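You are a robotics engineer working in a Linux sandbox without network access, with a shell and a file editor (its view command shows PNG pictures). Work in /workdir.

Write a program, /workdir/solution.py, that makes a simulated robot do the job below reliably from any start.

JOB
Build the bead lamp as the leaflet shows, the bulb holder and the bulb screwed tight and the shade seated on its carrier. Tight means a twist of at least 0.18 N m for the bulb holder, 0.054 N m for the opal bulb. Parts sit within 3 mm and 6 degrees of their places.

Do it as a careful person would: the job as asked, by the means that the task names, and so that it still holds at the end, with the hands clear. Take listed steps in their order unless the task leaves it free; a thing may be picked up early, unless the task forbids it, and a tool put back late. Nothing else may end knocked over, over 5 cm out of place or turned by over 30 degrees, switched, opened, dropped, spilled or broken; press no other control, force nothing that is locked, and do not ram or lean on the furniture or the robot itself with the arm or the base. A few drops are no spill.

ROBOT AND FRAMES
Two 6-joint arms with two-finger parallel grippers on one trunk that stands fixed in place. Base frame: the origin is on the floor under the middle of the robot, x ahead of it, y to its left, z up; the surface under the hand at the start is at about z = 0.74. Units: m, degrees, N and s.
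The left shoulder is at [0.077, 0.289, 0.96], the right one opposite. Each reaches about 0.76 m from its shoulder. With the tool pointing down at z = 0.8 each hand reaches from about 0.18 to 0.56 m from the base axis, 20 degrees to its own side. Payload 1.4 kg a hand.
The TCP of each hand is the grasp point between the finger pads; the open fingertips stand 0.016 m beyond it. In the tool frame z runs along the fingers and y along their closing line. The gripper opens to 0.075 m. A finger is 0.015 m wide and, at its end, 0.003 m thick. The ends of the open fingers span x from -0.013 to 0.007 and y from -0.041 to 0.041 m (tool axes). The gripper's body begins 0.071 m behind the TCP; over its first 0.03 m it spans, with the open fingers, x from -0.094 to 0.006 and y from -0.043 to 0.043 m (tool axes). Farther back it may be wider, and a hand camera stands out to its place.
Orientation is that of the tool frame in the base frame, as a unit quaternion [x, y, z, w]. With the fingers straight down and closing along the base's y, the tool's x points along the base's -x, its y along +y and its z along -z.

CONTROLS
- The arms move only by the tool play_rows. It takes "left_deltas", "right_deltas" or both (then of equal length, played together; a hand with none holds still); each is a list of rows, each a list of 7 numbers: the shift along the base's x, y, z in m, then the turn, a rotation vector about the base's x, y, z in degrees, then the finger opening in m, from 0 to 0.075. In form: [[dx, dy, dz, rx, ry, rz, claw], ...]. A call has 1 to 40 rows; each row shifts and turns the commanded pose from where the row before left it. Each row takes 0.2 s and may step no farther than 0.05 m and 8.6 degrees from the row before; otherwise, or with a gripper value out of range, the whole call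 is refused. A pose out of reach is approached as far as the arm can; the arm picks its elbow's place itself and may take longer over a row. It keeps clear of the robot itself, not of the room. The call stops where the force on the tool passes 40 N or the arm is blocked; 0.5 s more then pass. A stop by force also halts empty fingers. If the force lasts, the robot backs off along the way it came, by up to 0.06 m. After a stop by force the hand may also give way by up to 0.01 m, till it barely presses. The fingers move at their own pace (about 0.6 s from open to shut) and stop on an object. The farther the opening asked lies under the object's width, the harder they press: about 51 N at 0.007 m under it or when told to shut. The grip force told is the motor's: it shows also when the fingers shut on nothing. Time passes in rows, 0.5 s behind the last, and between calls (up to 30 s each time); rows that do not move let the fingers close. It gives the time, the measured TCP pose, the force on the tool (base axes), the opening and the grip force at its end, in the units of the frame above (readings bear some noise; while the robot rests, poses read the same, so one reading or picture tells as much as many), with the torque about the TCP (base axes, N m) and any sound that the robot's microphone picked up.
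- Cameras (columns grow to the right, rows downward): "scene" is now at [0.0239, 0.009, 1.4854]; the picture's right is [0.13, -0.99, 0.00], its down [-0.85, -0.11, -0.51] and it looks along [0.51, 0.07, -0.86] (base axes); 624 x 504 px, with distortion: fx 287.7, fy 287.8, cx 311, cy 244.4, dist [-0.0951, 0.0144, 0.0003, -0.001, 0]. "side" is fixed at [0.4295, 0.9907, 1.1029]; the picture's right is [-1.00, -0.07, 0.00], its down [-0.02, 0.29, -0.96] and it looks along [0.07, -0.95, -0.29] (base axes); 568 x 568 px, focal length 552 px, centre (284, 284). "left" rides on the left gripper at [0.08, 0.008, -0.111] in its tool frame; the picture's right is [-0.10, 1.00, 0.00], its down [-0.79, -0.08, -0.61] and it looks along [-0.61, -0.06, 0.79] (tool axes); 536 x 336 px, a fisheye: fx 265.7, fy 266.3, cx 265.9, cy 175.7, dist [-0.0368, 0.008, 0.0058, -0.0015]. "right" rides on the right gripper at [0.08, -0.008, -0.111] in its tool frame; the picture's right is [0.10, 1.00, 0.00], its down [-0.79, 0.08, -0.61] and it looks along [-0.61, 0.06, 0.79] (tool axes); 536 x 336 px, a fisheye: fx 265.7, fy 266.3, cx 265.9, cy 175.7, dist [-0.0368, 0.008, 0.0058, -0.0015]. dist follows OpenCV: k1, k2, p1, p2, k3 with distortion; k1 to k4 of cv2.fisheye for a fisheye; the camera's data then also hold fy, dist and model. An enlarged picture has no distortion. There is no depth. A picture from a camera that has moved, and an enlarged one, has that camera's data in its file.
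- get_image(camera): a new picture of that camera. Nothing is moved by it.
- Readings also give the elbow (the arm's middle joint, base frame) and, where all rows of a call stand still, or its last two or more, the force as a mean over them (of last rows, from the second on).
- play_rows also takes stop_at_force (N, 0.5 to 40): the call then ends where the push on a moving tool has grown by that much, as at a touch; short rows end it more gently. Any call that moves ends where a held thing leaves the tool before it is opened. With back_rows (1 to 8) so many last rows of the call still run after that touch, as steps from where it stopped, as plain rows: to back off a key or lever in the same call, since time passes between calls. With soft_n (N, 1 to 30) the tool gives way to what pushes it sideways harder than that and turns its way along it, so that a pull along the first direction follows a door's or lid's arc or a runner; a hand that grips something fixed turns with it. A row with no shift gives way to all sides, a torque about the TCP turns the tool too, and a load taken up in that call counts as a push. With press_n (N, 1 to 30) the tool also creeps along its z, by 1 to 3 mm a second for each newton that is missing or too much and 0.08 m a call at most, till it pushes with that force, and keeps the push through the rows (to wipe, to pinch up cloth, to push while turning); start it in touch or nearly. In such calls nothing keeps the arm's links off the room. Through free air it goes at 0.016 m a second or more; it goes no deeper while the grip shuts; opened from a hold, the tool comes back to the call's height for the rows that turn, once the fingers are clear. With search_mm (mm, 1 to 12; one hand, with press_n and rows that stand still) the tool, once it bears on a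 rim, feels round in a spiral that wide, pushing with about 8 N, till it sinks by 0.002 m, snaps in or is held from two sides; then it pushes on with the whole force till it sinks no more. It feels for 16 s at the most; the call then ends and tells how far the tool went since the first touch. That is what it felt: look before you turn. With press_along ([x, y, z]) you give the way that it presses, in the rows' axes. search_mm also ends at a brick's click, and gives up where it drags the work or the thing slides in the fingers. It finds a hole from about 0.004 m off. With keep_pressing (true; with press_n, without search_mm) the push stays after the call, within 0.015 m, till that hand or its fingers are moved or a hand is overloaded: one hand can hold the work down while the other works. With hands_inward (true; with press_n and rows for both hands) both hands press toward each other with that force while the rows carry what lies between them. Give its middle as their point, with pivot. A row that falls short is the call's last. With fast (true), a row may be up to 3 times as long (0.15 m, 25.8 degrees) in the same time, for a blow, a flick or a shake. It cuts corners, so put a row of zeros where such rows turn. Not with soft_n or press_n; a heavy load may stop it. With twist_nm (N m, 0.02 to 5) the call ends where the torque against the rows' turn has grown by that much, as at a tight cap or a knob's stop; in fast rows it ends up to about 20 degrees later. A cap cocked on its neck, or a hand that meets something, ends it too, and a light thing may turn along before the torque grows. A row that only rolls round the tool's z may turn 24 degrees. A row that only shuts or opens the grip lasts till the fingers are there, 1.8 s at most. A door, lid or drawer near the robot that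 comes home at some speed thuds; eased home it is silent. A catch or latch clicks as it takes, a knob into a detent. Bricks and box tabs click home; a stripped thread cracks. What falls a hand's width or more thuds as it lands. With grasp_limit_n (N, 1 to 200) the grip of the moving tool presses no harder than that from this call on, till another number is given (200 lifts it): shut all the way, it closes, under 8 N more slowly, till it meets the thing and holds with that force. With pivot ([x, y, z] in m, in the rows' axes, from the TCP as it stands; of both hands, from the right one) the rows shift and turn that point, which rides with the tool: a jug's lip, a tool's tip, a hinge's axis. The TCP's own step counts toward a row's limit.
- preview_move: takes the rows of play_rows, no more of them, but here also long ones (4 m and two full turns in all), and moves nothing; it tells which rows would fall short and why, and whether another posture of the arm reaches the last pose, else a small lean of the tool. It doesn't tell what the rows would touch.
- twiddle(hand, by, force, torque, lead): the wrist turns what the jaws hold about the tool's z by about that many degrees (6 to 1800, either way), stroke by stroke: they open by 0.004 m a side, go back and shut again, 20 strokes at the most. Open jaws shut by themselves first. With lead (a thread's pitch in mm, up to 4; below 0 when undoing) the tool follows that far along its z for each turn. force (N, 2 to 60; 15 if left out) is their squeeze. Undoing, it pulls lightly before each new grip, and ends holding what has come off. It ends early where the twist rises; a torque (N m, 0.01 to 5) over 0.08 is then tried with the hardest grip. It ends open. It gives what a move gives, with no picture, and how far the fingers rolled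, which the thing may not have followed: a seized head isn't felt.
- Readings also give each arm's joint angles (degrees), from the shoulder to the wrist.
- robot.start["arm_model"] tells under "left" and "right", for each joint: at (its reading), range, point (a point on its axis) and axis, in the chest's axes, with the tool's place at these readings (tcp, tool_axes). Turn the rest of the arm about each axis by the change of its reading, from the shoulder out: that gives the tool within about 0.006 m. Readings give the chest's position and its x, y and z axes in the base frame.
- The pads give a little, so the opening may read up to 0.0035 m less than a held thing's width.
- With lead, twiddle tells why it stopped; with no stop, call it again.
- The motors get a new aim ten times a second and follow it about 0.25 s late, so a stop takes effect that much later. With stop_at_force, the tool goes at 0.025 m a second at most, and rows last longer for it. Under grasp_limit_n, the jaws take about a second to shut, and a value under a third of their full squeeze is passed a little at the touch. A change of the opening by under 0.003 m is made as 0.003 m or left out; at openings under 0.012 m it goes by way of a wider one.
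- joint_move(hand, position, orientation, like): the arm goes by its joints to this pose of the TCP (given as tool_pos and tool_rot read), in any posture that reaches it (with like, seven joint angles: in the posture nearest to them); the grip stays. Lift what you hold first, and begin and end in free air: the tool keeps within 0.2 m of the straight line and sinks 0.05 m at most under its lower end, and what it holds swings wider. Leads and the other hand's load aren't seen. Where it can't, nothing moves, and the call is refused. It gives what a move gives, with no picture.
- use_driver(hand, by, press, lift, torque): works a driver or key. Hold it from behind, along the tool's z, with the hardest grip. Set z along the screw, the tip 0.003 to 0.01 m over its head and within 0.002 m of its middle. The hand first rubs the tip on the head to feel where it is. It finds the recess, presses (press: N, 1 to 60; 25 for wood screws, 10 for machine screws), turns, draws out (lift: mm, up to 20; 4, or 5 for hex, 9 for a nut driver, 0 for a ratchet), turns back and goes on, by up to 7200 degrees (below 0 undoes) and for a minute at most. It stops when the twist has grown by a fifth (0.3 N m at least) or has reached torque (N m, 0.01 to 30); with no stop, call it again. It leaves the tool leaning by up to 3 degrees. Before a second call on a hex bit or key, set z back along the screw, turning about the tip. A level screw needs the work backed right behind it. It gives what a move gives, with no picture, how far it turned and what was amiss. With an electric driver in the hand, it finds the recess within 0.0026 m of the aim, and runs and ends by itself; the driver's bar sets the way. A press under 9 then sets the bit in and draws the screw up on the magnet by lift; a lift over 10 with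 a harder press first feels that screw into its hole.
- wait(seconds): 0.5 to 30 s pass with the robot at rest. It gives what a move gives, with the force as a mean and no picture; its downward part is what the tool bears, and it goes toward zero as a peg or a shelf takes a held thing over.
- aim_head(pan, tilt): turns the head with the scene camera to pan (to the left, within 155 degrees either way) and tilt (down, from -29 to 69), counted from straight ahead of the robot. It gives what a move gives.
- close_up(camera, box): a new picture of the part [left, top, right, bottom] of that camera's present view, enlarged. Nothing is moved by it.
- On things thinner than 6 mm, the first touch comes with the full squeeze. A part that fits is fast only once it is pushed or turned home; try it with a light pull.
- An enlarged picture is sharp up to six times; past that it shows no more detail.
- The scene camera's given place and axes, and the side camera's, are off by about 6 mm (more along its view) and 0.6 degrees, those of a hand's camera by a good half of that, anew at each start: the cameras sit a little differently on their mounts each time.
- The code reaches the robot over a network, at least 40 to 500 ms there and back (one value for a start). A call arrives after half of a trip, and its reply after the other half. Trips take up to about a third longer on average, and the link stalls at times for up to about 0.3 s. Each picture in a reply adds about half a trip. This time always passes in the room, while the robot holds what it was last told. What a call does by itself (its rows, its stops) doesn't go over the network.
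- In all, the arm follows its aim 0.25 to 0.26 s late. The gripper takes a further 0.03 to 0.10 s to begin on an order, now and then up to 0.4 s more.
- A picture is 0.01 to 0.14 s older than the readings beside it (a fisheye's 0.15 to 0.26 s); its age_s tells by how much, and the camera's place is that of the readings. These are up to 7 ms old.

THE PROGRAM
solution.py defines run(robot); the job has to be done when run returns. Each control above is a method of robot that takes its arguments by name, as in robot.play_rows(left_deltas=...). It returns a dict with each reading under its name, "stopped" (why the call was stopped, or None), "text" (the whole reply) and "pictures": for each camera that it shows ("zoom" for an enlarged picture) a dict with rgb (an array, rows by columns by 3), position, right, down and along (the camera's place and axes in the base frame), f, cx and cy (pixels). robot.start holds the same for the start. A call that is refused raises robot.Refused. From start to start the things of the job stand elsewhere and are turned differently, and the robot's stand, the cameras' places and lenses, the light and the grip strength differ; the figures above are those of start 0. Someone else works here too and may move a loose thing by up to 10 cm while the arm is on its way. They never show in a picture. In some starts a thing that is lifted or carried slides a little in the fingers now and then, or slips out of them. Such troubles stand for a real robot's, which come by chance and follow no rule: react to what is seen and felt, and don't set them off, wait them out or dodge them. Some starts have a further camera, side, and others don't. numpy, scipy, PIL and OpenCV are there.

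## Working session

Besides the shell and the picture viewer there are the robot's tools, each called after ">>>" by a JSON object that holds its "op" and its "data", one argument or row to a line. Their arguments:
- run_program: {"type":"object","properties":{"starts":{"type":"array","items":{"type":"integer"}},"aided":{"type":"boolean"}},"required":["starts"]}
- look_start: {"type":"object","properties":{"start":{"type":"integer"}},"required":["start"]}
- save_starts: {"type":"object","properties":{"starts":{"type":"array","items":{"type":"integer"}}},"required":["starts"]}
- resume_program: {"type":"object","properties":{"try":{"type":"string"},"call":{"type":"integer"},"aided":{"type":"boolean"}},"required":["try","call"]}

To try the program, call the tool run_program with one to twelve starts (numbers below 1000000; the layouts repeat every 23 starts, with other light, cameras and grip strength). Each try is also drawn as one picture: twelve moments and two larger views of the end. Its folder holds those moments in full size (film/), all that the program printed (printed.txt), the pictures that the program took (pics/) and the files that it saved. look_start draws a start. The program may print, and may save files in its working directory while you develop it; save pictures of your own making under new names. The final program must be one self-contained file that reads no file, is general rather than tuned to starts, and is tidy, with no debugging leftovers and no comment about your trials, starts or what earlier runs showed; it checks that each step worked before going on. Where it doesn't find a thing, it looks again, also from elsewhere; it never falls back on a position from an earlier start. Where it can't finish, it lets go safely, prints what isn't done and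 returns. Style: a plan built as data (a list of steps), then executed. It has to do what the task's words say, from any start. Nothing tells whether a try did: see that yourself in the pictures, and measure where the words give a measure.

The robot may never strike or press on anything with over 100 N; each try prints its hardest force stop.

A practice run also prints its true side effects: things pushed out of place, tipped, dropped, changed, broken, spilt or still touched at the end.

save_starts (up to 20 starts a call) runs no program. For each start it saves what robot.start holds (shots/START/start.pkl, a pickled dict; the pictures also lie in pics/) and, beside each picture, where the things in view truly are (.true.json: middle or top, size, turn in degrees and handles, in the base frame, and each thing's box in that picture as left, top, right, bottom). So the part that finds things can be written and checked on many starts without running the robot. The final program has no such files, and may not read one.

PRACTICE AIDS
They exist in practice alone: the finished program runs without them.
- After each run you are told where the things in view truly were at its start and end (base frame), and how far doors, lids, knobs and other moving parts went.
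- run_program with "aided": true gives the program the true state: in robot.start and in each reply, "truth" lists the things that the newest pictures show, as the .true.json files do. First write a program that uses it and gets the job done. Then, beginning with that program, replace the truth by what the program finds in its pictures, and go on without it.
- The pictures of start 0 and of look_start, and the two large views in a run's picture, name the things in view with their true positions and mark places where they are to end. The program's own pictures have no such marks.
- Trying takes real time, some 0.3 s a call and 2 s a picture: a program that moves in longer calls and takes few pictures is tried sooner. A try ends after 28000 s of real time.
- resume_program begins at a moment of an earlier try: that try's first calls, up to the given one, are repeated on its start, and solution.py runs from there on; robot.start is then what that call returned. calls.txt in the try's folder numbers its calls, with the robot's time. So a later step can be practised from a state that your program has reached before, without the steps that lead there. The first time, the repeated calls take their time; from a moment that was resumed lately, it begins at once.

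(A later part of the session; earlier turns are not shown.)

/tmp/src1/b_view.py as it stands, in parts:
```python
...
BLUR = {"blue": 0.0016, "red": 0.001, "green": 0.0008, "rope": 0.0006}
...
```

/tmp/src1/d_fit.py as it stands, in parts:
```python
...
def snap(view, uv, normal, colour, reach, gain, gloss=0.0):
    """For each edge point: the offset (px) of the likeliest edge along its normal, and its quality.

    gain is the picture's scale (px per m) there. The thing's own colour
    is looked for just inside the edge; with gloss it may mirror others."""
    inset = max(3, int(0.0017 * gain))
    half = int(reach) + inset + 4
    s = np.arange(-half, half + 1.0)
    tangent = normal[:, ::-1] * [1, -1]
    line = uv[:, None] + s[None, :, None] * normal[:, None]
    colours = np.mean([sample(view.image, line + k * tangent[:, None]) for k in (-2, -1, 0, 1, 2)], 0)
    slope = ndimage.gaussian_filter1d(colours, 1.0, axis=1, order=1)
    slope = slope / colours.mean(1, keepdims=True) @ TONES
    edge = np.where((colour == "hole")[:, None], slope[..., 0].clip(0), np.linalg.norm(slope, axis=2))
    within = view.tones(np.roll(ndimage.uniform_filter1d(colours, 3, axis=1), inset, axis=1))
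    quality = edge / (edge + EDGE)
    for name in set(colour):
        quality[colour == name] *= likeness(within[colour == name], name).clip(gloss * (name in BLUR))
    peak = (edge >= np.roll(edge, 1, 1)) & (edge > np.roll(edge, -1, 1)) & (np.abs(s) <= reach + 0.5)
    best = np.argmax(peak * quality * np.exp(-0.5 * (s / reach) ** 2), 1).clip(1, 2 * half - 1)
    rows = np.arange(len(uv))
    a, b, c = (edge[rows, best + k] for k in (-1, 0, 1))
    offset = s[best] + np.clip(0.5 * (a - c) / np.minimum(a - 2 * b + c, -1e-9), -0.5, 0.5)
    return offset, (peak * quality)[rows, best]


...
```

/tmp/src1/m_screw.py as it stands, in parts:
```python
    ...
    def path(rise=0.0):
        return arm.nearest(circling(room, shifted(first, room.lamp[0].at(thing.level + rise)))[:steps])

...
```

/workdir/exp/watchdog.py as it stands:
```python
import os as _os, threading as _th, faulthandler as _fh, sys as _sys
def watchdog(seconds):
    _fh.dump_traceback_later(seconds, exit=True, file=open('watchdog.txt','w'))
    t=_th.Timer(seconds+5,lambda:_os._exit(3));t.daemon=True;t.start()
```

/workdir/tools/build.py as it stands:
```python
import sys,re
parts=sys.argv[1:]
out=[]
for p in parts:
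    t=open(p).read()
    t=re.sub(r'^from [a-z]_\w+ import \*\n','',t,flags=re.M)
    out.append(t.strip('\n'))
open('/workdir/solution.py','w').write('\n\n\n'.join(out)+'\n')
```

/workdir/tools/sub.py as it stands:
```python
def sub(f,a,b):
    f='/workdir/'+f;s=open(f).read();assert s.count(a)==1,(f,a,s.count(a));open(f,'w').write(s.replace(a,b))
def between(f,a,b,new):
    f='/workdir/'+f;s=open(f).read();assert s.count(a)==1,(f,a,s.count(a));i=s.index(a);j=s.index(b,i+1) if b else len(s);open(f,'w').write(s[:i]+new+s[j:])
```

View /workdir/view/a.png

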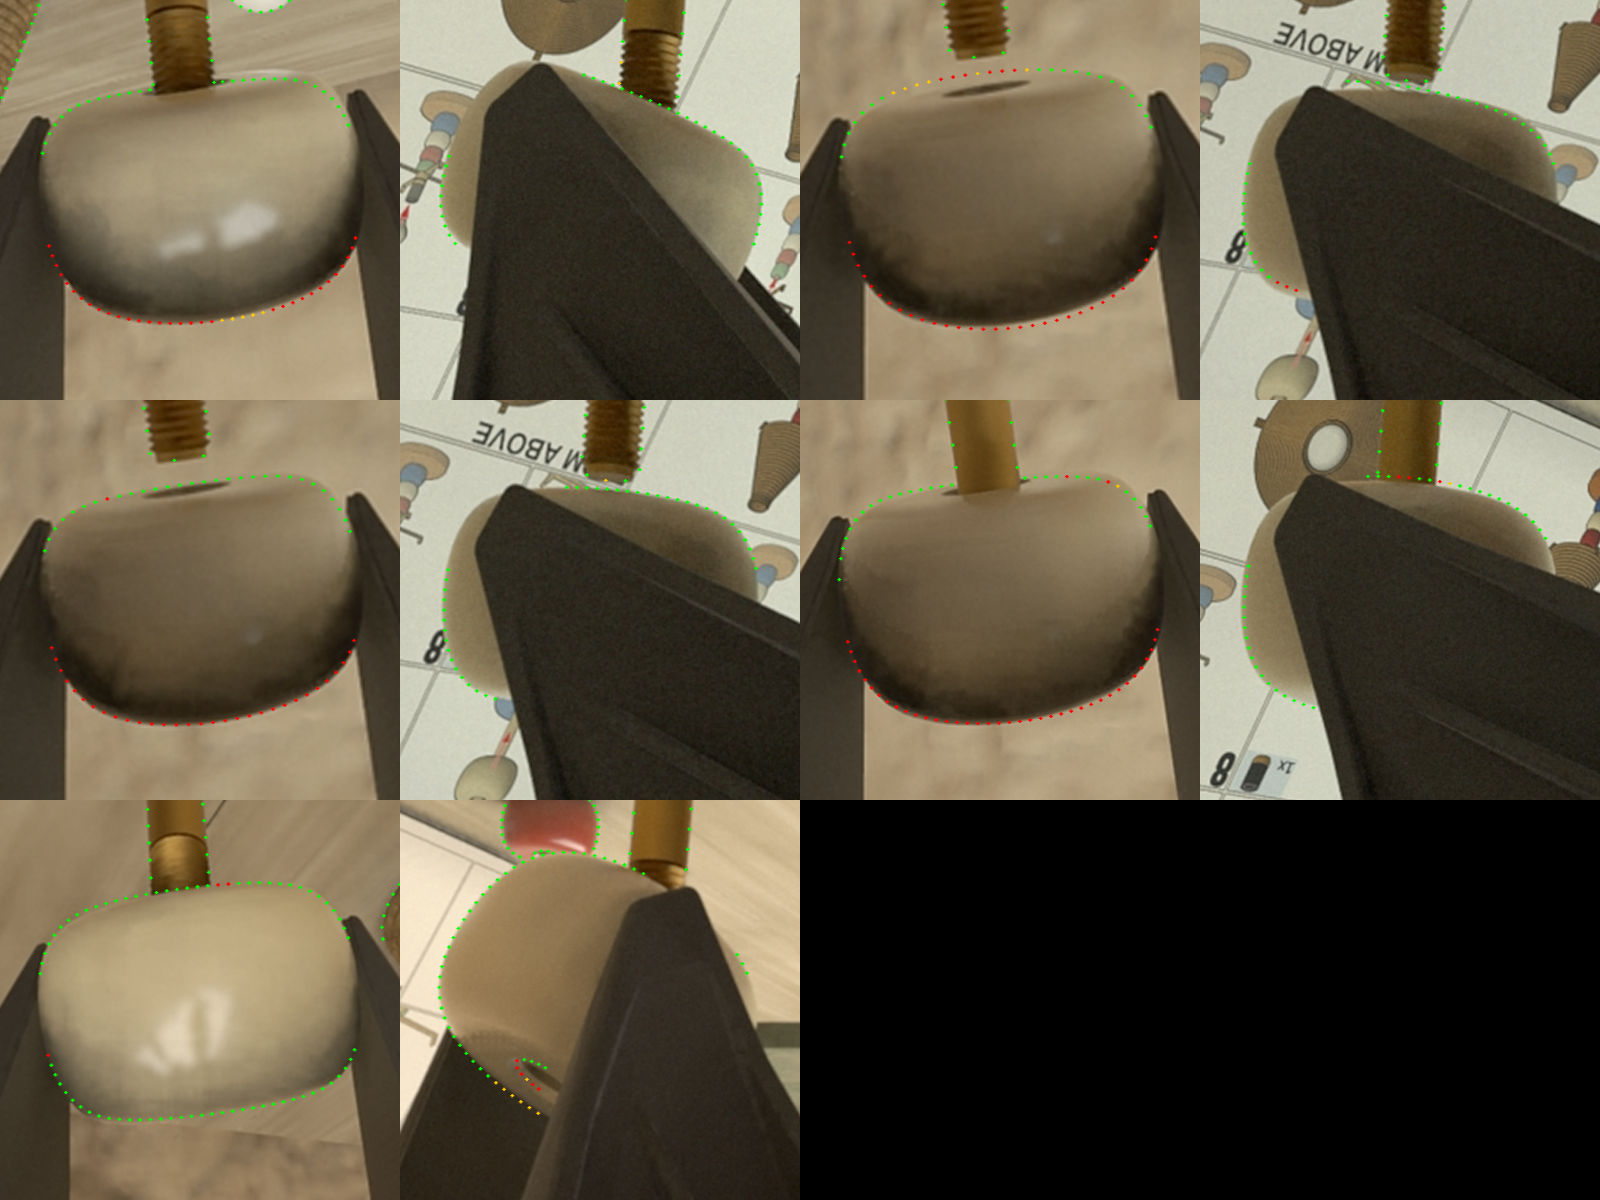

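```bash
cd /workdir; python3 - <<'E'
import sys;sys.path.insert(0,'tools')
from sub import *
sub('src/d_fit.py','.clip(gloss * (name in BLUR))','.clip(gloss * (name != "hole"))')
E
rm -f view/a.png; python3 tools/relook.py 027_start18:29,31,33 027_start6:22,23; for s in 6 14; do sed -n '/SAVED shade/,$p' runs/027_start$s/log.txt | grep -E "^look|TROUBLE|seen_on|>> take" | sed -E 's/^(look[0-9]+) .* sha([0-9]+) .*\|/\1 s\2/; s/ yaw.*//; s/, /,/g' | cut -c1-110 | tail -n +6; done; grep -B14 -A3 "TROUBLE" runs/027_start36/log.txt | cut -c1-330
```

```text
027_start18 29 cre 0.50 grip [ 1.1  0.6 -4.5 -0.1 15.   0.1] err [-0.3 -0.2  1.9] tilt 12.8/21 2.9s
027_start18 31 cre 0.81 grip [ 0.1  0.1 -0.   0.1  0.7 -0.2] err [-0.8  0.2  1.3] tilt 0.8/2 1.6s
027_start18 33 cre 0.81 grip [-0.1  0.1  0.3 -0.2  0.4  0.3] err [-0.8 -0.1  0.8] tilt 0.5/1 1.5s
027_start6 22 cre 0.56 moved [-8.5  1.1 -0.3  0.   0.  -0.6] err [-9.1  2.3  0.2] tilt 0.0/0 0.4s
027_start6 23 cre 0.14 moved [ 0.   0.   0.2  0.  -0.  -0. ] err [53.6 76.1  0.5] tilt 0.0/0 0.7s
look101 s79 sha off [1.3,1.5] lev 266.3 tilt 0.1 ERR [-0.6,0.5,1.1] tilt 0
look102 s82 sha off [-2.2,0.5] lev 231.4 tilt 0.8 ERR [-0.4,0.6,1.3] tilt 1
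look103 s79 sha off [-0.2,0.3] lev 185.5 tilt 0.1 ERR [-1.2,1.2,0.4] tilt 0
look104 s76 sha off [-0.8,-0.7] lev 168.0 tilt 0.3 ERR [-0.8,1.6,0.8] tilt 0
look105 s80 sha off [-0.1,0.0] lev 156.7 tilt 0.3 ERR [-1.4,1.8,1.6] tilt 0
look106 s83 sha off [0.3,2.0] lev 151.7 tilt 1.3 ERR [-1.2,2.5,1.6] tilt 1
look107 s89 sha off [0.1,1.7] lev 151.8 tilt 1.1 ERR [-1.7,3.3,1.7] tilt 1
look108 s86 sha off [-0.8,-0.1] lev 154.6 tilt 0.2 ERR [-1.6,2.8,2.5] tilt 0
look109 s87 sha off [-0.9,-0.1] lev 151.5 tilt 0.5 ERR [-2.3,2.9,2.4] tilt 0
look110 s86 sha off [-0.5,0.6] lev 152.5 tilt 1.4 ERR [-1.9,3.2,2.4] tilt 1
>> seen_on_lamp   shade
look111 s91 sha off [-0.9,1.3] lev 151.7 tilt 0.2 ERR [-2.0,3.5,2.6] tilt 0
TROUBLE t=1148 the shade sits askew @ cover
>> take  left shade  
look112 s94 sha off [0.3,-0.0] lev 149.7 tilt 0.2 ERR [-0.6,1.8,0.7] tilt 0
look113 s90 sha off [0.2,-0.2] lev 149.6 tilt 0.6 ERR [-1.1,2.4,0.6] tilt 0
look114 s92 sha off [-2.2,2.0] lev 185.9 tilt 1.4 ERR [-0.4,1.6,0.9] tilt 1
look115 s92 sha off [0.1,-4.0] lev 279.9 tilt 0.6 ERR [0.4,-0.9,-0.1] tilt 0
look116 s88 sha off [0.1,1.6] lev 266.9 tilt 0.4 ERR [-0.0,-0.9,-0.0] tilt 0
look117 s90 sha off [0.0,1.4] lev 227.9 tilt 0.6 ERR [0.0,0.7,-0.0] tilt 0
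look118 s91 sha off [-1.2,-1.6] lev 183.6 tilt 0.4 ERR [-0.2,-0.1,-0.4] tilt 0
look119 s90 sha off [-0.7,0.1] lev 164.1 tilt 0.4 ERR [0.2,0.6,0.1] tilt 0
look120 s91 sha off [-0.5,0.3] lev 153.1 tilt 0.7 ERR [0.2,-0.2,0.1] tilt 1
look121 s88 sha off [2.9,0.9] lev 148.6 tilt 0.2 ERR [-0.3,-0.2,-0.4] tilt 0
look122 s88 sha off [-1.7,0.4] lev 154.6 tilt 0.4 ERR [-0.3,-0.3,0.5] tilt 0
look123 s89 sha off [-0.4,0.3] lev 149.5 tilt 0.1 ERR [-0.5,0.3,-0.5] tilt 0
>> seen_on_lamp   shade
look124 s95 sha off [-0.3,0.7] lev 148.9 tilt 0.3 ERR [-0.5,0.4,-0.1] tilt 0
look87 s90 sha off [1.3,0.1] lev 268.1 tilt 0.1 ERR [1.4,0.0,-0.0] tilt 0
look88 s80 sha off [-1.4,0.9] lev 228.7 tilt 0.6 ERR [1.1,-0.6,0.6] tilt 0
look89 s90 sha off [-2.3,0.4] lev 184.4 tilt 0.1 ERR [-0.3,0.4,1.4] tilt 0
look90 s76 sha off [0.2,0.5] lev 167.8 tilt 0.7 ERR [-0.6,0.4,0.7] tilt 0
look91 s90 sha off [0.2,0.2] lev 155.1 tilt 0.3 ERR [-1.1,-1.0,0.9] tilt 0
look92 s92 sha off [2.2,-2.2] lev 150.9 tilt 0.3 ERR [-0.5,-0.5,1.8] tilt 1
look93 s91 sha off [2.0,-2.3] lev 150.6 tilt 0.1 ERR [-1.0,-1.1,1.5] tilt 0
look94 s91 sha off [-0.4,1.0] lev 152.8 tilt 0.2 ERR [-0.4,-1.1,1.7] tilt 0
look95 s91 sha off [-0.1,0.4] lev 150.8 tilt 0.2 ERR [-1.2,-1.6,1.7] tilt 0
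look96 s90 sha off [1.8,-1.7] lev 151.6 tilt 0.8 ERR [-1.4,-1.0,1.5] tilt 1
look97 s89 sha off [-1.8,0.1] lev 153.5 tilt 0.3 ERR [-1.4,-1.0,2.3] tilt 0
look98 s90 sha off [0.2,-0.2] lev 151.0 tilt 0.2 ERR [-0.8,-2.0,1.9] tilt 0
look99 s88 sha off [1.0,-0.4] lev 151.2 tilt 0.1 ERR [-0.9,-2.4,2.0] tilt 0
>> seen_on_lamp   shade
look100 s90 sha off [0.7,-1.0] lev 151.3 tilt 0.2 ERR [-1.2,-2.7,2.1] tilt 0
TROUBLE t=1109 the shade sits askew @ cover
>> take  right shade  
look101 s85 sha off [2.1,1.3] lev 148.0 tilt 1.0 ERR [0.8,0.2,-1.0] tilt 0
look102 s87 sha off [2.0,1.6] lev 147.6 tilt 1.4 ERR [-0.4,-1.9,-1.4] tilt 0
look103 s87 sha off [0.4,-2.0] lev 181.0 tilt 0.8 ERR [0.9,-0.2,0.0] tilt 1
look104 s76 sha off [0.3,3.1] lev 278.3 tilt 0.4 ERR [2.3,5.6,0.3] tilt 1
look105 s79 sha off [-3.0,-0.2] lev 269.0 tilt 0.6 ERR [0.3,5.4,-0.0] tilt 1
look106 s88 sha off [0.5,-4.0] lev 226.9 tilt 0.5 ERR [1.1,1.1,-0.1] tilt 0
look107 s84 sha off [0.4,-0.4] lev 182.4 tilt 0.2 ERR [0.4,0.4,-0.6] tilt 0
look108 s87 sha off [1.1,0.3] lev 169.8 tilt 0.3 ERR [0.7,1.1,-0.2] tilt 1
look109 s87 sha off [-0.1,-0.5] lev 155.2 tilt 0.3 ERR [0.5,0.3,0.2] tilt 0
look110 s85 sha off [0.1,1.6] lev 149.0 tilt 0.3 ERR [0.9,0.5,0.0] tilt 0
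look111 s88 sha off [-0.9,-0.9] lev 153.0 tilt 0.3 ERR [0.3,0.8,-0.0] tilt 0
look112 s83 sha off [1.9,-0.7] lev 151.2 tilt 0.3 ERR [0.8,1.0,0.2] tilt 0
look113 s84 sha off [2.4,0.7] lev 149.2 tilt 0.3 ERR [0.2,0.9,0.2] tilt 0
look114 s86 sha off [-1.4,-1.9] lev 154.1 tilt 0.2 ERR [0.6,0.4,0.0] tilt 0
look115 s81 sha off [-0.3,0.3] lev 155.7 tilt 0.3 ERR [0.6,0.9,0.6] tilt 0
look116 s86 sha off [0.2,0.8] lev 151.0 tilt 0.5 ERR [0.1,0.3,-0.1] tilt 1
look117 s86 sha off [0.9,1.1] lev 149.3 tilt 0.2 ERR [-0.4,1.1,0.3] tilt 0
>> seen_on_lamp   shade
look118 s86 sha off [-0.1,1.4] lev 149.4 tilt 0.0 ERR [-1.1,0.4,0.3] tilt 0
look91 r [-0.1, -0.4, -0.3, -0.0, 0.0, -0.1] bul100 cre95 foo98 blo98 car73 blu37   0.7s | hol off [-0.0, 0.0] lev 162.1 tilt 0.0 ERR [-0.0, 0.0, -0.0] tilt 0 yaw 75.0/-20.0 ft 0
  #538 t=808.5 play r6  [0.441, -0.2828, 0.7646] F [-2.7, 0.3, 0.9] M [-0.01, 0.06, -0.05] 0.0748 0.1  
     miss [-0.8, 0.9, 0.5, -0.1, 0.3, 0.1] dq [0.5, 6.0, -2.0, -3.9, 0.1, -0.6] lag [0.26, 0.2, 0.76, -1.48, 0.51, -0.33] lev [35.0, 22.0, 4.0]
  #539 t=809.5 play r2  [0.4412, -0.2831, 0.7646] F [-2.9, 0.1, 1.1] M [0.0, 0.01, -0.05] 0.0748 0.0  
     miss [-0.0, 0.5, 0.0, 0.2, 0.1, -0.0] dq [-0.0, 0.0, -0.1, 0.1, 0.2, -1.0] lag [0.28, 0.17, 0.83, -1.03, 0.31, -0.4] lev [35.0, 22.0, 4.0]
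  #540 t=812.6 play r1 {'grasp_limit_n': 18} [0.4413, -0.2829, 0.7646] F [-1.6, -0.6, 0.6] M [-0.03, 0.04, 0.0] 0.043 14.1  
  #541 t=814.6 play r7  [0.4393, -0.2829, 0.8023] F [0.6, -0.6, -3.0] M [-0.02, -0.05, 0.01] 0.043 14.4  
     miss [-2.1, 0.1, -3.1, 0.0, 0.6, 0.0] dq [0.0, -5.5, -2.3, 8.4, 0.1, -0.0] lag [0.19, -1.46, 0.54, -0.48, 0.31, 0.12] lev [35.0, 24.0, 4.0]
look92 r [-0.6, -0.1, -0.2, -0.0, 0.1, -0.0] bul97 red91 cre91 foo100 blo94 car41 blu33 grip [-0.8, 1.5, -0.1, -0.6, -0.3, -0.0]  0.6s 
  #544 t=822.8 play r32  [0.3848, -0.112, 1.0206] F [2.1, 3.6, 1.8] M [0.02, 0.09, 0.07] 0.043 14.5  
     miss [1.3, -0.9, -0.8, 0.7, -0.1, 0.5] dq [52.0, -20.5, -5.4, 28.3, -51.8, -78.7] lag [0.85, -0.57, 0.25, 0.57, -0.91, 1.56] lev [31.0, 28.0, 4.0]
>> call_watcher  right  
  #545 t=829.3 play l28  [0.3793, 0.056, 0.9936] F [0.3, -0.3, 0.6] M [0.0, 0.0, 0.0] 0.075 0.0 stopped in row 28 (left hand): the arm was blocked (arm near the other arm); the commanded pose is now the measured one stops so far: 1 | stopped in row 28 (left hand): the arm was blocked (arm near the other arm); the commanded pose 
     miss [3.2, 13.0, -0.8, 0.9, 0.7, 2.4] dq [-81.3, 23.8, -11.6, -33.1, -39.6, 51.6] lag [0.0, 0.0, 0.0, 0.0, 0.0, 0.0] lev [34.0, 30.0, 5.0]
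TROUBLE t=829 the left arm was stopped on its way: stopped in row 28 (left hand): the arm was blocked (arm near the other arm); the commanded pose is now the measur @ screw>thread>hover>call_watcher>travel
>> recover 
>> free_hand  right
  #546 t=830.4 play r2  [0.3842, -0.1136, 1.023] F [-0.2, -1.5, -2.4] M [0.02, -0.01, 0.0] 0.043 15.2  stops so far: 1
```

View /workdir/view/a.png

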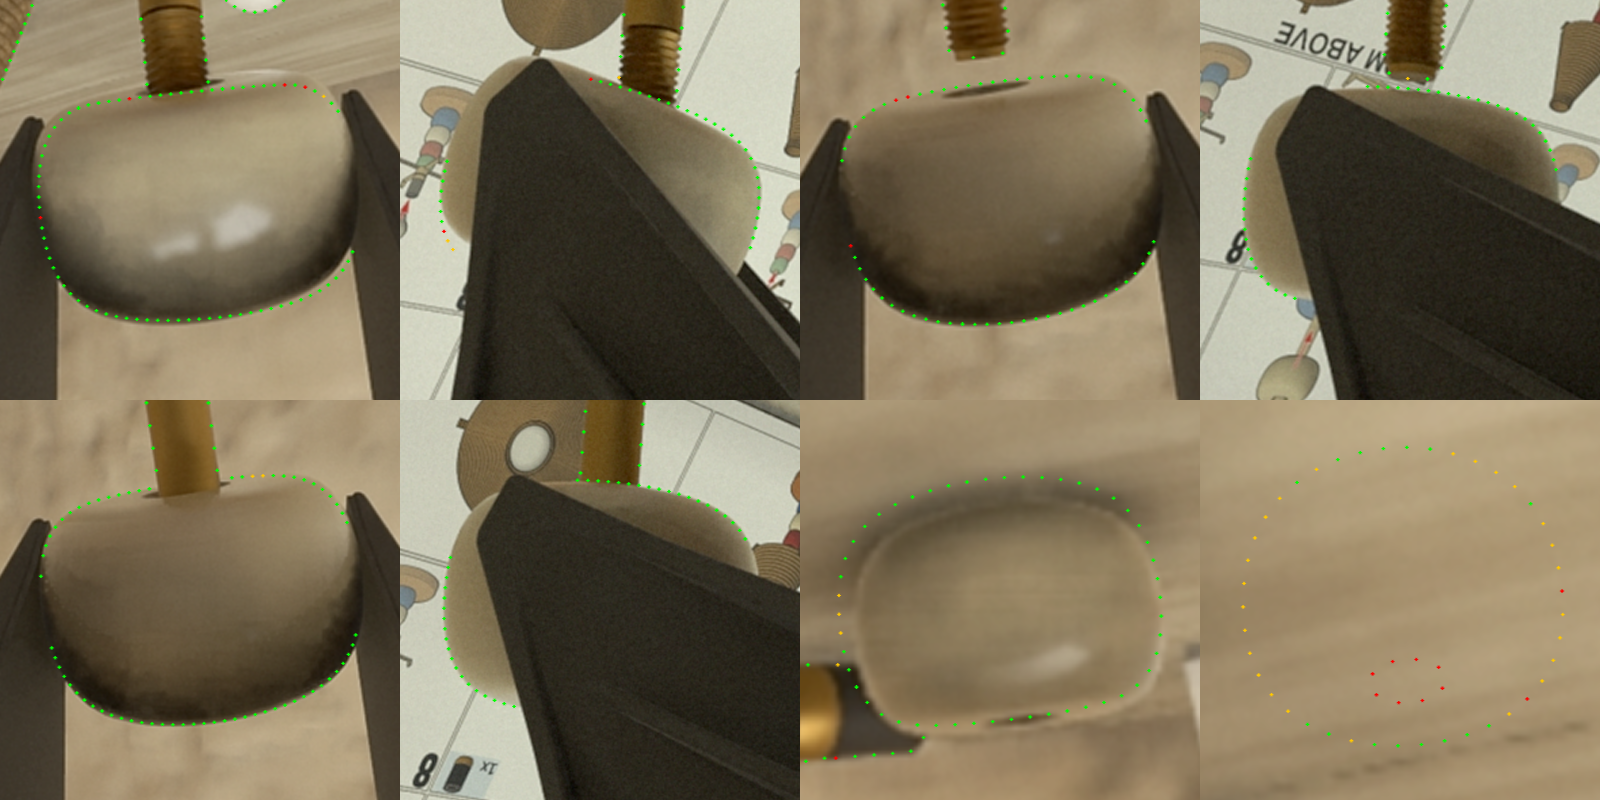

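```bash
cd /workdir; rm -f view/a.png; FULL=1 COLS=2 python3 tools/relook.py 027_start6:106,111 027_start14:99
```

```text
027_start6 106 sha 0.83 grip [ 4.1 -0.4 -4.5  0.1  2.9 -0.2] err [-1.2  2.5  1.6] tilt 1.3/1 0.3s
027_start6 111 sha 0.91 moved [-0.8  1.1  3.  -0.2 -0.1 -0.3] err [-2.   3.5  2.6] tilt 0.2/0 0.5s
027_start14 99 sha 0.88 grip [ 1.6  0.2 -2.8 -0.1  1.6  0.1] err [-0.9 -2.4  2. ] tilt 0.1/0 0.4s
```

View /workdir/view/a.png

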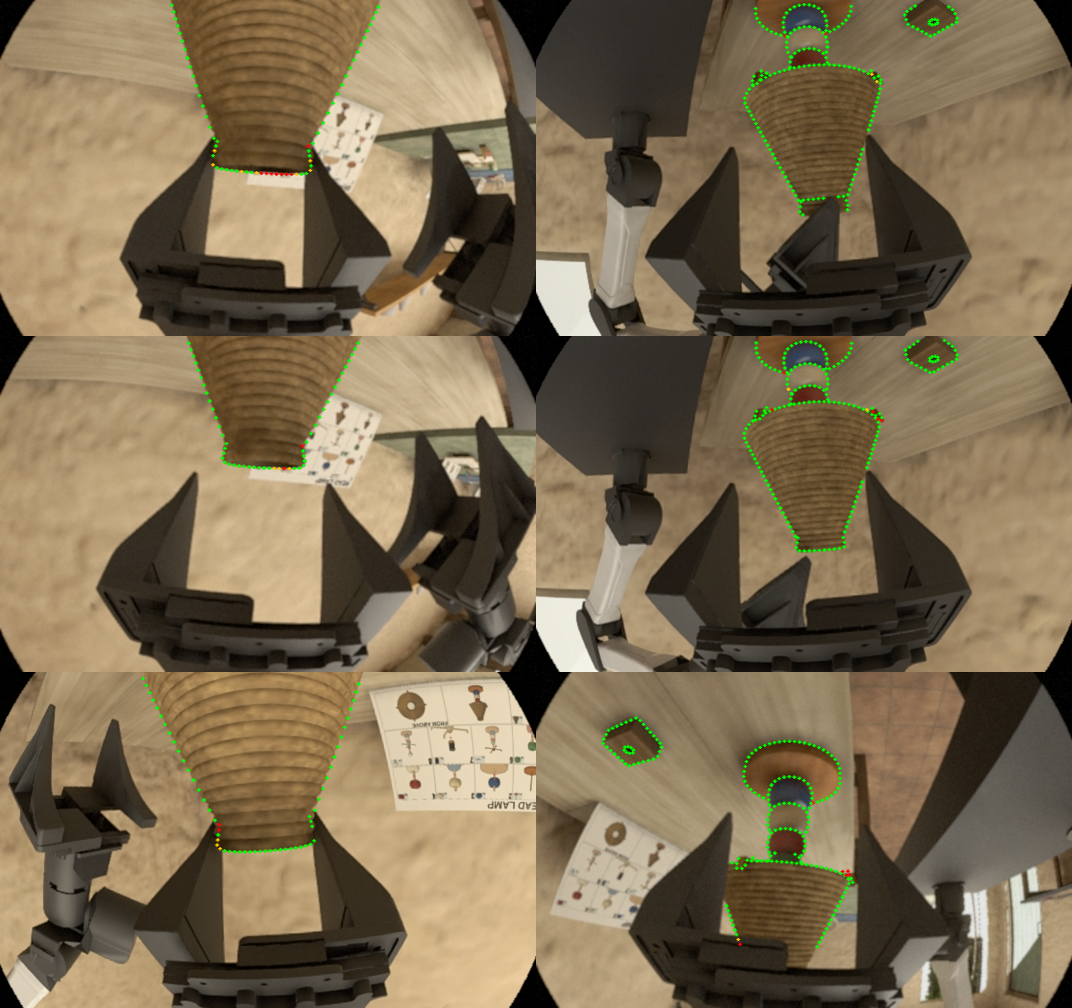

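```bash
cd /workdir; ls; wc -l src/*.py; cat exp/full.py; cat tools/mk.sh
```

```text
exp
log.txt
pics
runs
shots
solution.py
src
start0
tools
view
    89 src/a_geom.py
   100 src/b_view.py
   173 src/c_shapes.py
   198 src/d_fit.py
   319 src/e_arm.py
   144 src/f_room.py
   194 src/g_look.py
   231 src/h_scene.py
   133 src/i_grasp.py
   146 src/j_plan.py
   161 src/k_skills.py
   157 src/l_mount.py
    92 src/m_screw.py
   144 src/n_run.py
  2281 total
TRIES = 3
def run(robot):
    watchdog(1900)
    execute(Room(Spy(robot)),PLAN)
cd /workdir; python3 tools/build.py src/[a-z]_*.py exp/watchdog.py exp/dev.py "$@" && (cd /tmp; PYTHONDONTWRITEBYTECODE=1 python3 -c "import sys;sys.path.insert(0,'/workdir');import solution") && wc -l solution.py; date
```

```bash
cd /workdir; cat src/a_geom.py src/b_view.py src/c_shapes.py
```

```text
import copy
import itertools
import math
from functools import cache, cached_property
import numpy as np
import cv2
from scipy import ndimage
from scipy.linalg import block_diag
from scipy.spatial import ConvexHull
from scipy.spatial.transform import Rotation

X, Y, UP = np.eye(3)
TABLE = 0.74


def unit(v):
    v = np.asarray(v, float)
    return v / np.maximum(np.linalg.norm(v, axis=-1, keepdims=True), 1e-12)


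def rot(v):
    """Rotation matrices of rotation vectors (radians)."""
    v = np.asarray(v, float)
    return Rotation.from_rotvec(v.reshape(-1, 3)).as_matrix().reshape(v.shape + (3,))


def about(axis, angles):
    return rot(np.multiply.outer(angles, axis))


def rotvec(R):
    return Rotation.from_matrix(R.reshape(-1, 3, 3)).as_rotvec().reshape(R.shape[:-1])


def pose(R=np.eye(3), p=np.zeros(3)):
    T = np.zeros(np.broadcast_shapes(np.shape(R)[:-2], np.shape(p)[:-1]) + (4, 4))
    T[..., :3, :3], T[..., :3, 3], T[..., 3, 3] = R, p, 1
    return T


def inv(T):
    R = np.swapaxes(T[..., :3, :3], -1, -2)
    return pose(R, -(R @ T[..., :3, 3:])[..., 0])


def apply(T, points):
    if T.ndim == 2:
        return np.asarray(points) @ T[:3, :3].T + T[:3, 3]
    return np.asarray(points) @ np.swapaxes(T[..., :3, :3], -1, -2) + T[..., None, :3, 3]


def shifted(T, shift):
    return pose(p=shift) @ T


def backed(T, by):
    return T @ pose(p=-by * UP)


def turned(T, R, point):
    """T turned by R about a point."""
    return pose(R, point - R @ point) @ T


def gap(A, B):
    """The shift and the turn that lead from pose A to pose B."""
    return np.r_[B[:3, 3] - A[:3, 3], rotvec(B[:3, :3] @ A[:3, :3].T)]


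def line(A, B, count):
    """Poses on the straight way from A to B."""
    way = np.outer(np.linspace(0, 1, count), gap(A, B))
    return pose(rot(way[:, 3:]) @ A[:3, :3], A[:3, 3] + way[:, :3])


def angle(a, b):
    return math.degrees(math.acos(np.clip(unit(a) @ unit(b), -1, 1)))


def turn_onto(a, b):
    """The least rotation that takes direction a to b."""
    axis = np.cross(a, b)
    if np.linalg.norm(axis) < 1e-9:
        axis = np.cross(a, [0.6, 0.8, 0.0])
    return rot(unit(axis) * math.radians(angle(a, b)))


class Trouble(Exception):
    """A step did not go as planned."""
from a_geom import *


# Log RGB to tones: brightness, red over green, green over blue.
TONES = np.array([[1 / 3, 2, 0], [1 / 3, -2, 2], [1 / 3, 0, -2]], np.float32)
EDGE = 0.025
# The range of each colour's tones, counted from the table's, just inside its outline.
COLOURS = {
    "brass": ((-1.1, 0.3, 0.7), (0.1, 0.8, 1.7)),
    "foot": ((-1.1, 0.42, 0.35), (0.0, 0.75, 0.85)),
    "blue": ((-1.0, -1.0, -1.4), (0.0, -0.22, -0.5)),
    "cream": ((-0.4, -0.08, -0.05), (0.6, 0.12, 0.22)),
    "red": ((-1.1, 0.5, -0.15), (-0.1, 1.6, 0.22)),
    "green": ((-1.0, -0.95, 0.05), (0.1, -0.28, 0.45)),
    "rope": ((-1.0, 0.18, 0.28), (-0.1, 0.42, 0.6)),
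    "walnut": ((-1.3, 0.2, 0.15), (-0.35, 0.48, 0.45)),
    "black": ((-1.7, -0.08, -0.2), (-0.7, 0.15, 0.12)),
    "opal": ((-0.4, -0.15, -0.32), (0.7, 0.05, 0.03)),
    "glass": ((-1.5, -0.15, -0.32), (0.7, 0.14, 0.16)),
    "steel": ((-1.0, -0.1, -0.15), (-0.33, 0.15, 0.17)),
    "hole": ((-2.5, -1.5, -1.5), (-0.4, 2.0, 1.5)),
    "robot": ((-2.0, -0.3, -0.55), (-0.6, 0.08, 0.0)),
}
# How far (m) gloss or a rough surface can move the edge that shows from the true outline.
BLUR = {"blue": 0.0016, "red": 0.001, "green": 0.0008, "rope": 0.0006}


def likeness(tones, colour):
    """How well tones suit a colour, from 0 to 1."""
    low, high = np.float32(COLOURS[colour])
    excess = np.maximum(np.maximum(low - tones, tones - high), 0) / np.float32([0.25, 0.12, 0.16])
    return np.exp(-0.5 * (excess ** 2).sum(-1))


class View:
    """A picture together with its camera. T maps camera axes to the world."""

    def __init__(self, picture, name="scene"):
        self.name = name
        self.rgb = np.ascontiguousarray(picture["rgb"], np.uint8)
        self.height, self.width = self.rgb.shape[:2]
        R = np.array([picture["right"], picture["down"], picture["along"]], float).T
        self.T = pose(Rotation.from_matrix(R).as_matrix(), picture["position"])
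        self.f = float(picture["f"])
        self.focal = np.array([self.f, picture.get("fy", self.f)], float)
        self.centre = np.array([picture["cx"], picture["cy"]], float) - 0.5
        self.model = picture.get("model") if "dist" in picture else None
        self.dist = np.array(picture.get("dist", []), float)
        self.image = cv2.GaussianBlur(self.rgb.astype(np.float32), (0, 0), 0.6) + 12
        self.table, self.maps = np.zeros(3, np.float32), {}

    def tones(self, colours):
        """Colours of this picture as tones, counted from the table's."""
        return np.log(colours) @ TONES - self.table

    def pixels(self, Pc):
        """Pixels of points given in the camera's axes."""
        xy = Pc[..., :2] / np.maximum(Pc[..., 2:], 1e-3)
        if self.model == "fisheye":
            r = np.maximum(np.linalg.norm(Pc[..., :2], axis=-1, keepdims=True), 1e-9)
            t = np.minimum(np.arctan2(r, Pc[..., 2:]), 1.5)
            xy = Pc[..., :2] / r * t * np.polyval(np.r_[self.dist[::-1], 1.0], t * t)
        elif self.model:
            k1, k2, p1, p2, k3 = self.dist
            x, y = xy[..., 0], xy[..., 1]
            r2 = np.minimum(x * x + y * y, 4.0)
            s = 1 + r2 * (k1 + r2 * (k2 + r2 * k3))
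            xy = np.stack([x * s + 2 * p1 * x * y + p2 * (r2 + 2 * x * x),
                           y * s + 2 * p2 * x * y + p1 * (r2 + 2 * y * y)], -1)
        return xy * self.focal + self.centre

    def project(self, P):
        return self.pixels(apply(inv(self.T), P))

    def inside(self, uv, margin=0.0):
        return ((uv[..., 0] >= margin) & (uv[..., 0] <= self.width - 1 - margin)
                & (uv[..., 1] >= margin) & (uv[..., 1] <= self.height - 1 - margin))

    def cut(self, points, margin):
        """The part of this view that shows the points."""
        uv, size = self.project(points), np.array([self.width, self.height])
        low = np.clip(uv.min(0) - margin, 0, size - 16).astype(int)
        high = np.clip(uv.max(0) + margin, low + 16, size).astype(int)
        part = copy.copy(self)
        part.image = self.image[low[1]:high[1], low[0]:high[0]]
        part.centre, (part.width, part.height), part.maps = self.centre - low, high - low, {}
        return part

    def map(self, shrink, kind):
        """The shrunk picture's "tones", their slopes "x" and "y", or their likeness to a colour."""
        if (shrink, kind) not in self.maps:
            if kind == "tones":
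                small = cv2.resize(self.image, None, fx=1 / shrink, fy=1 / shrink, interpolation=cv2.INTER_AREA)
                result = self.tones(cv2.GaussianBlur(small, (0, 0), 0.9))
            elif kind in ("x", "y"):
                result = cv2.Sobel(self.map(shrink, "tones"), -1, int(kind == "x"), int(kind == "y"), scale=0.125)
            else:
                result = likeness(self.map(shrink, "tones"), kind).astype(np.float32)
            self.maps[shrink, kind] = result
        return self.maps[shrink, kind]
from b_view import *


class Piece:
    """A convex piece of a thing, or (with facing) a flat mark on one such as a hole."""

    def __init__(self, points, colour, coarse=None, facing=None):
        self.points, self.colour, self.facing = np.asarray(points, float), colour, facing
        self.middle = (self.points.min(0) + self.points.max(0)) / 2
        self.radius = np.linalg.norm(self.points - self.middle, axis=1).max()
        if facing is None:
            self.hull = ConvexHull(self.points if coarse is None else coarse)
            self.planes = np.unique(self.hull.equations.round(5), axis=0)

    def moved(self, T):
        coarse = apply(T, self.hull.points) if self.facing is None else None
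        return Piece(apply(T, self.points), self.colour, coarse, None if self.facing is None else T[:3, :3] @ self.facing)

    def dots(self):
        """Points spread evenly over its surface."""
        corners = self.hull.points[self.hull.simplices]
        dense = np.vstack([(corners * t + np.roll(corners, 1, 1) * (1 - t)).reshape(-1, 3) for t in np.arange(8) / 8])
        apart, chosen = np.linalg.norm(dense - self.middle, axis=1) + 1, []
        while apart.max() > max(0.008, 0.2 * self.radius):
            chosen.append(dense[apart.argmax()])
            apart = np.minimum(apart, np.linalg.norm(dense - chosen[-1], axis=1))
        return np.array(chosen)

    def hides(self, eye, points, margin):
        """Which of the points this piece, grown by margin, hides from the eye."""
        n, d = self.planes[:, :3], self.planes[:, 3] - margin
        rays = points - eye
        speed = rays @ n.T
        t = -(n @ eye + d) / np.where(np.abs(speed) < 1e-12, 1e-12, speed)
        enter = np.where(speed < 0, t, 0.0).max(1)
        leave = np.where(speed >= 0, t, 1.0).min(1)
        return enter < np.minimum(leave, 1.0)


def rings(profile, count):
    a = np.arange(count) * 2 * np.pi / count
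    return np.array([[r * c, r * s, z] for r, z in profile
                     for c, s in zip(np.cos(a), np.sin(a))]) / 1000


def lathe(profile, colour):
    """A turned piece from (radius, height) pairs in mm."""
    few = list(profile[::max(1, len(profile) // 7)]) + [profile[-1]]
    return Piece(rings(profile, 72), colour, rings(few, 16))


def disc(radius, z, colour, facing=1):
    return Piece(rings([(radius, z)], 72), colour, facing=np.array([0.0, 0.0, facing]))


def prism(outline, low, high, colour, turn=0.0):
    """An (x, z) outline in mm drawn out along y, then turned about z by degrees."""
    points = np.array([[x, y, z] for x, z in outline for y in (low, high)]) / 1000
    return Piece(points @ rot(UP * np.radians(turn)).T, colour)


def oval(radius, half, z, power, count=33):
    a = np.linspace(-np.pi / 2, np.pi / 2, count)
    r, h = np.abs(np.cos(a)), np.abs(np.sin(a))
    s = (r ** power + h ** power) ** (-1 / power)
    return list(zip(np.maximum(radius * r * s, 0.01), z + half * np.sin(a) * s))


class Thing:
    """A rigid thing: its pieces, its pose T, and how unsure (m) its place is."""

    def __init__(self, name, pieces, T=None):
        self.name, self.pieces, self.doubt, self.tight = name, pieces, 0.003, False
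        self.T = np.eye(4) if T is None else T.copy()
        corners = np.vstack([p.points for p in pieces])
        self.middle = (corners.min(0) + corners.max(0)) / 2
        self.radius = np.linalg.norm(corners - self.middle, axis=1).max()

    @cached_property
    def dots(self):
        return np.vstack([piece.dots() for piece in self.pieces if piece.facing is None])

    def distance(self, points, far=0.06):
        """How far the points lie outside it, up to far."""
        local = apply(inv(self.T), points)
        result = np.full(len(local), far)
        for piece in self.pieces:
            if piece.facing is None:
                near = ((local - piece.middle) ** 2).sum(1) < (piece.radius + far) ** 2
                if near.any():
                    outside = (local[near] @ piece.planes[:, :3].T + piece.planes[:, 3]).max(1)
                    result[near] = np.minimum(result[near], outside)
        return result

    def hides(self, eye, points, margin):
        eye, points = (apply(inv(self.T), p) for p in (eye, points))
        return np.any([piece.hides(eye, points, margin) for piece in self.pieces if piece.facing is None], 0)

    @property
    def centre(self):
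        return apply(self.T, self.middle)

    @property
    def axis(self):
        return self.T[:3, 2]

    @property
    def level(self):
        return self.T[2, 3] - TABLE

    def at(self, z):
        """The point of its axis at this height (m) over its lower end."""
        return self.T[:3, 3] + z * self.T[:3, 2]


def straightened(thing, axis, point):
    """A thing's pose with its lower end at the point and its axis turned, the least it can, to this one."""
    return pose(turn_onto(thing.axis, axis) @ thing.T[:3, :3], point)


def grounded(thing, T):
    """A thing's pose T, raised or lowered till it touches the table."""
    return shifted(T, (TABLE - min(apply(T, piece.points)[:, 2].min() for piece in thing.pieces)) * UP)


def bead(colour, radius, height):
    t = np.sin(np.linspace(-np.pi / 2, np.pi / 2, 29))
    taper = 0.14 * t * t + 0.25 * (1 - np.sqrt(1 - np.abs(t) ** 4.7))
    r = (radius - 0.12) * (1 - taper * (height / radius / 1.28) ** 2.5)
    return [lathe(list(zip(r, height / 2 * (1 + t))), colour),
            disc(5.9, height - 0.4, "hole"), disc(5.9, 0.4, "hole", -1)]


def carrier():
    pieces = [lathe([(13, 0), (13, 14.4), (12.3, 15.1)], "brass"), disc(5.3, 14.9, "hole")]
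    for turn in (0, 90, 180, 270):
        pieces += [prism([(10, 0), (82.8, 0), (82.8, 2.6), (10, 2.6)], -3.9, 3.9, "brass", turn),
                   prism([(79.8, 2.6), (82.8, 0), (87, 12.6), (84, 13.1)], -3.9, 3.9, "brass", turn)]
    return pieces


BEADS = ("blue", "cream", "red", "green")
GLOBE = 0.0475
# Each part stands on its z = 0, with z along its axis.
SHAPES = {
    "foot": [lathe([(64.8, 0), (65.8, 1), (65.8, 17), (64.3, 18.5), (8, 22)], "foot"),
             lathe([(4.85, 22), (4.85, 169), (3.9, 170)], "brass")],
    "blue": bead("blue", 29, 38),
    "cream": bead("cream", 26, 33),
    "red": bead("red", 23, 29),
    "green": bead("green", 20, 24),
    "carrier": carrier(),
    "holder": [lathe([(10.3, 0), (13.3, 5.9), (13.3, 12.2)], "brass"), lathe([(13.1, 12.2), (13.1, 42)], "black"),
               disc(5.3, 0.9, "hole", -1), disc(7.25, 40.3, "hole")],
    "bulb": [lathe(oval(22.4, 22.4, 1000 * GLOBE, 2), "glass"), lathe([(7, 16.8), (8.9, 19.8), (12.4, 31)], "glass"),
             lathe([(3.5, 0), (6.7, 3), (6.7, 16.8)], "steel")],
    "shade": [lathe([(77.2, 0), (78.3, 2), (26.7, 116.4)], "rope"),
              lathe([(24, 116.4), (26.7, 130), (24.7, 132)], "rope"), disc(22.6, 132, "hole")],
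    "block": [prism([(-30, 0), (30, 0), (30, 22), (-30, 22)], -30, 30, "walnut"), disc(7.5, 22, "hole")],
}
# Heights (m) of a part's lower end over the table: where it meets the lamp,
# the highest at which it may be let go, and where it ends up.
LEVELS = {
    "blue": (0.17, 0.14, 0.022),
    "cream": (0.17, 0.14, 0.06),
    "red": (0.17, 0.14, 0.093),
    "green": (0.17, 0.14, 0.122),
    "carrier": (0.17, 0.148, 0.146),
    "holder": (0.17, 0.166, 0.162),
    "bulb": (0.204, 0.195, 0.187),
    "shade": (0.257, 0.1486, 0.1486),
}
SCREWED = ("holder", "bulb")
```

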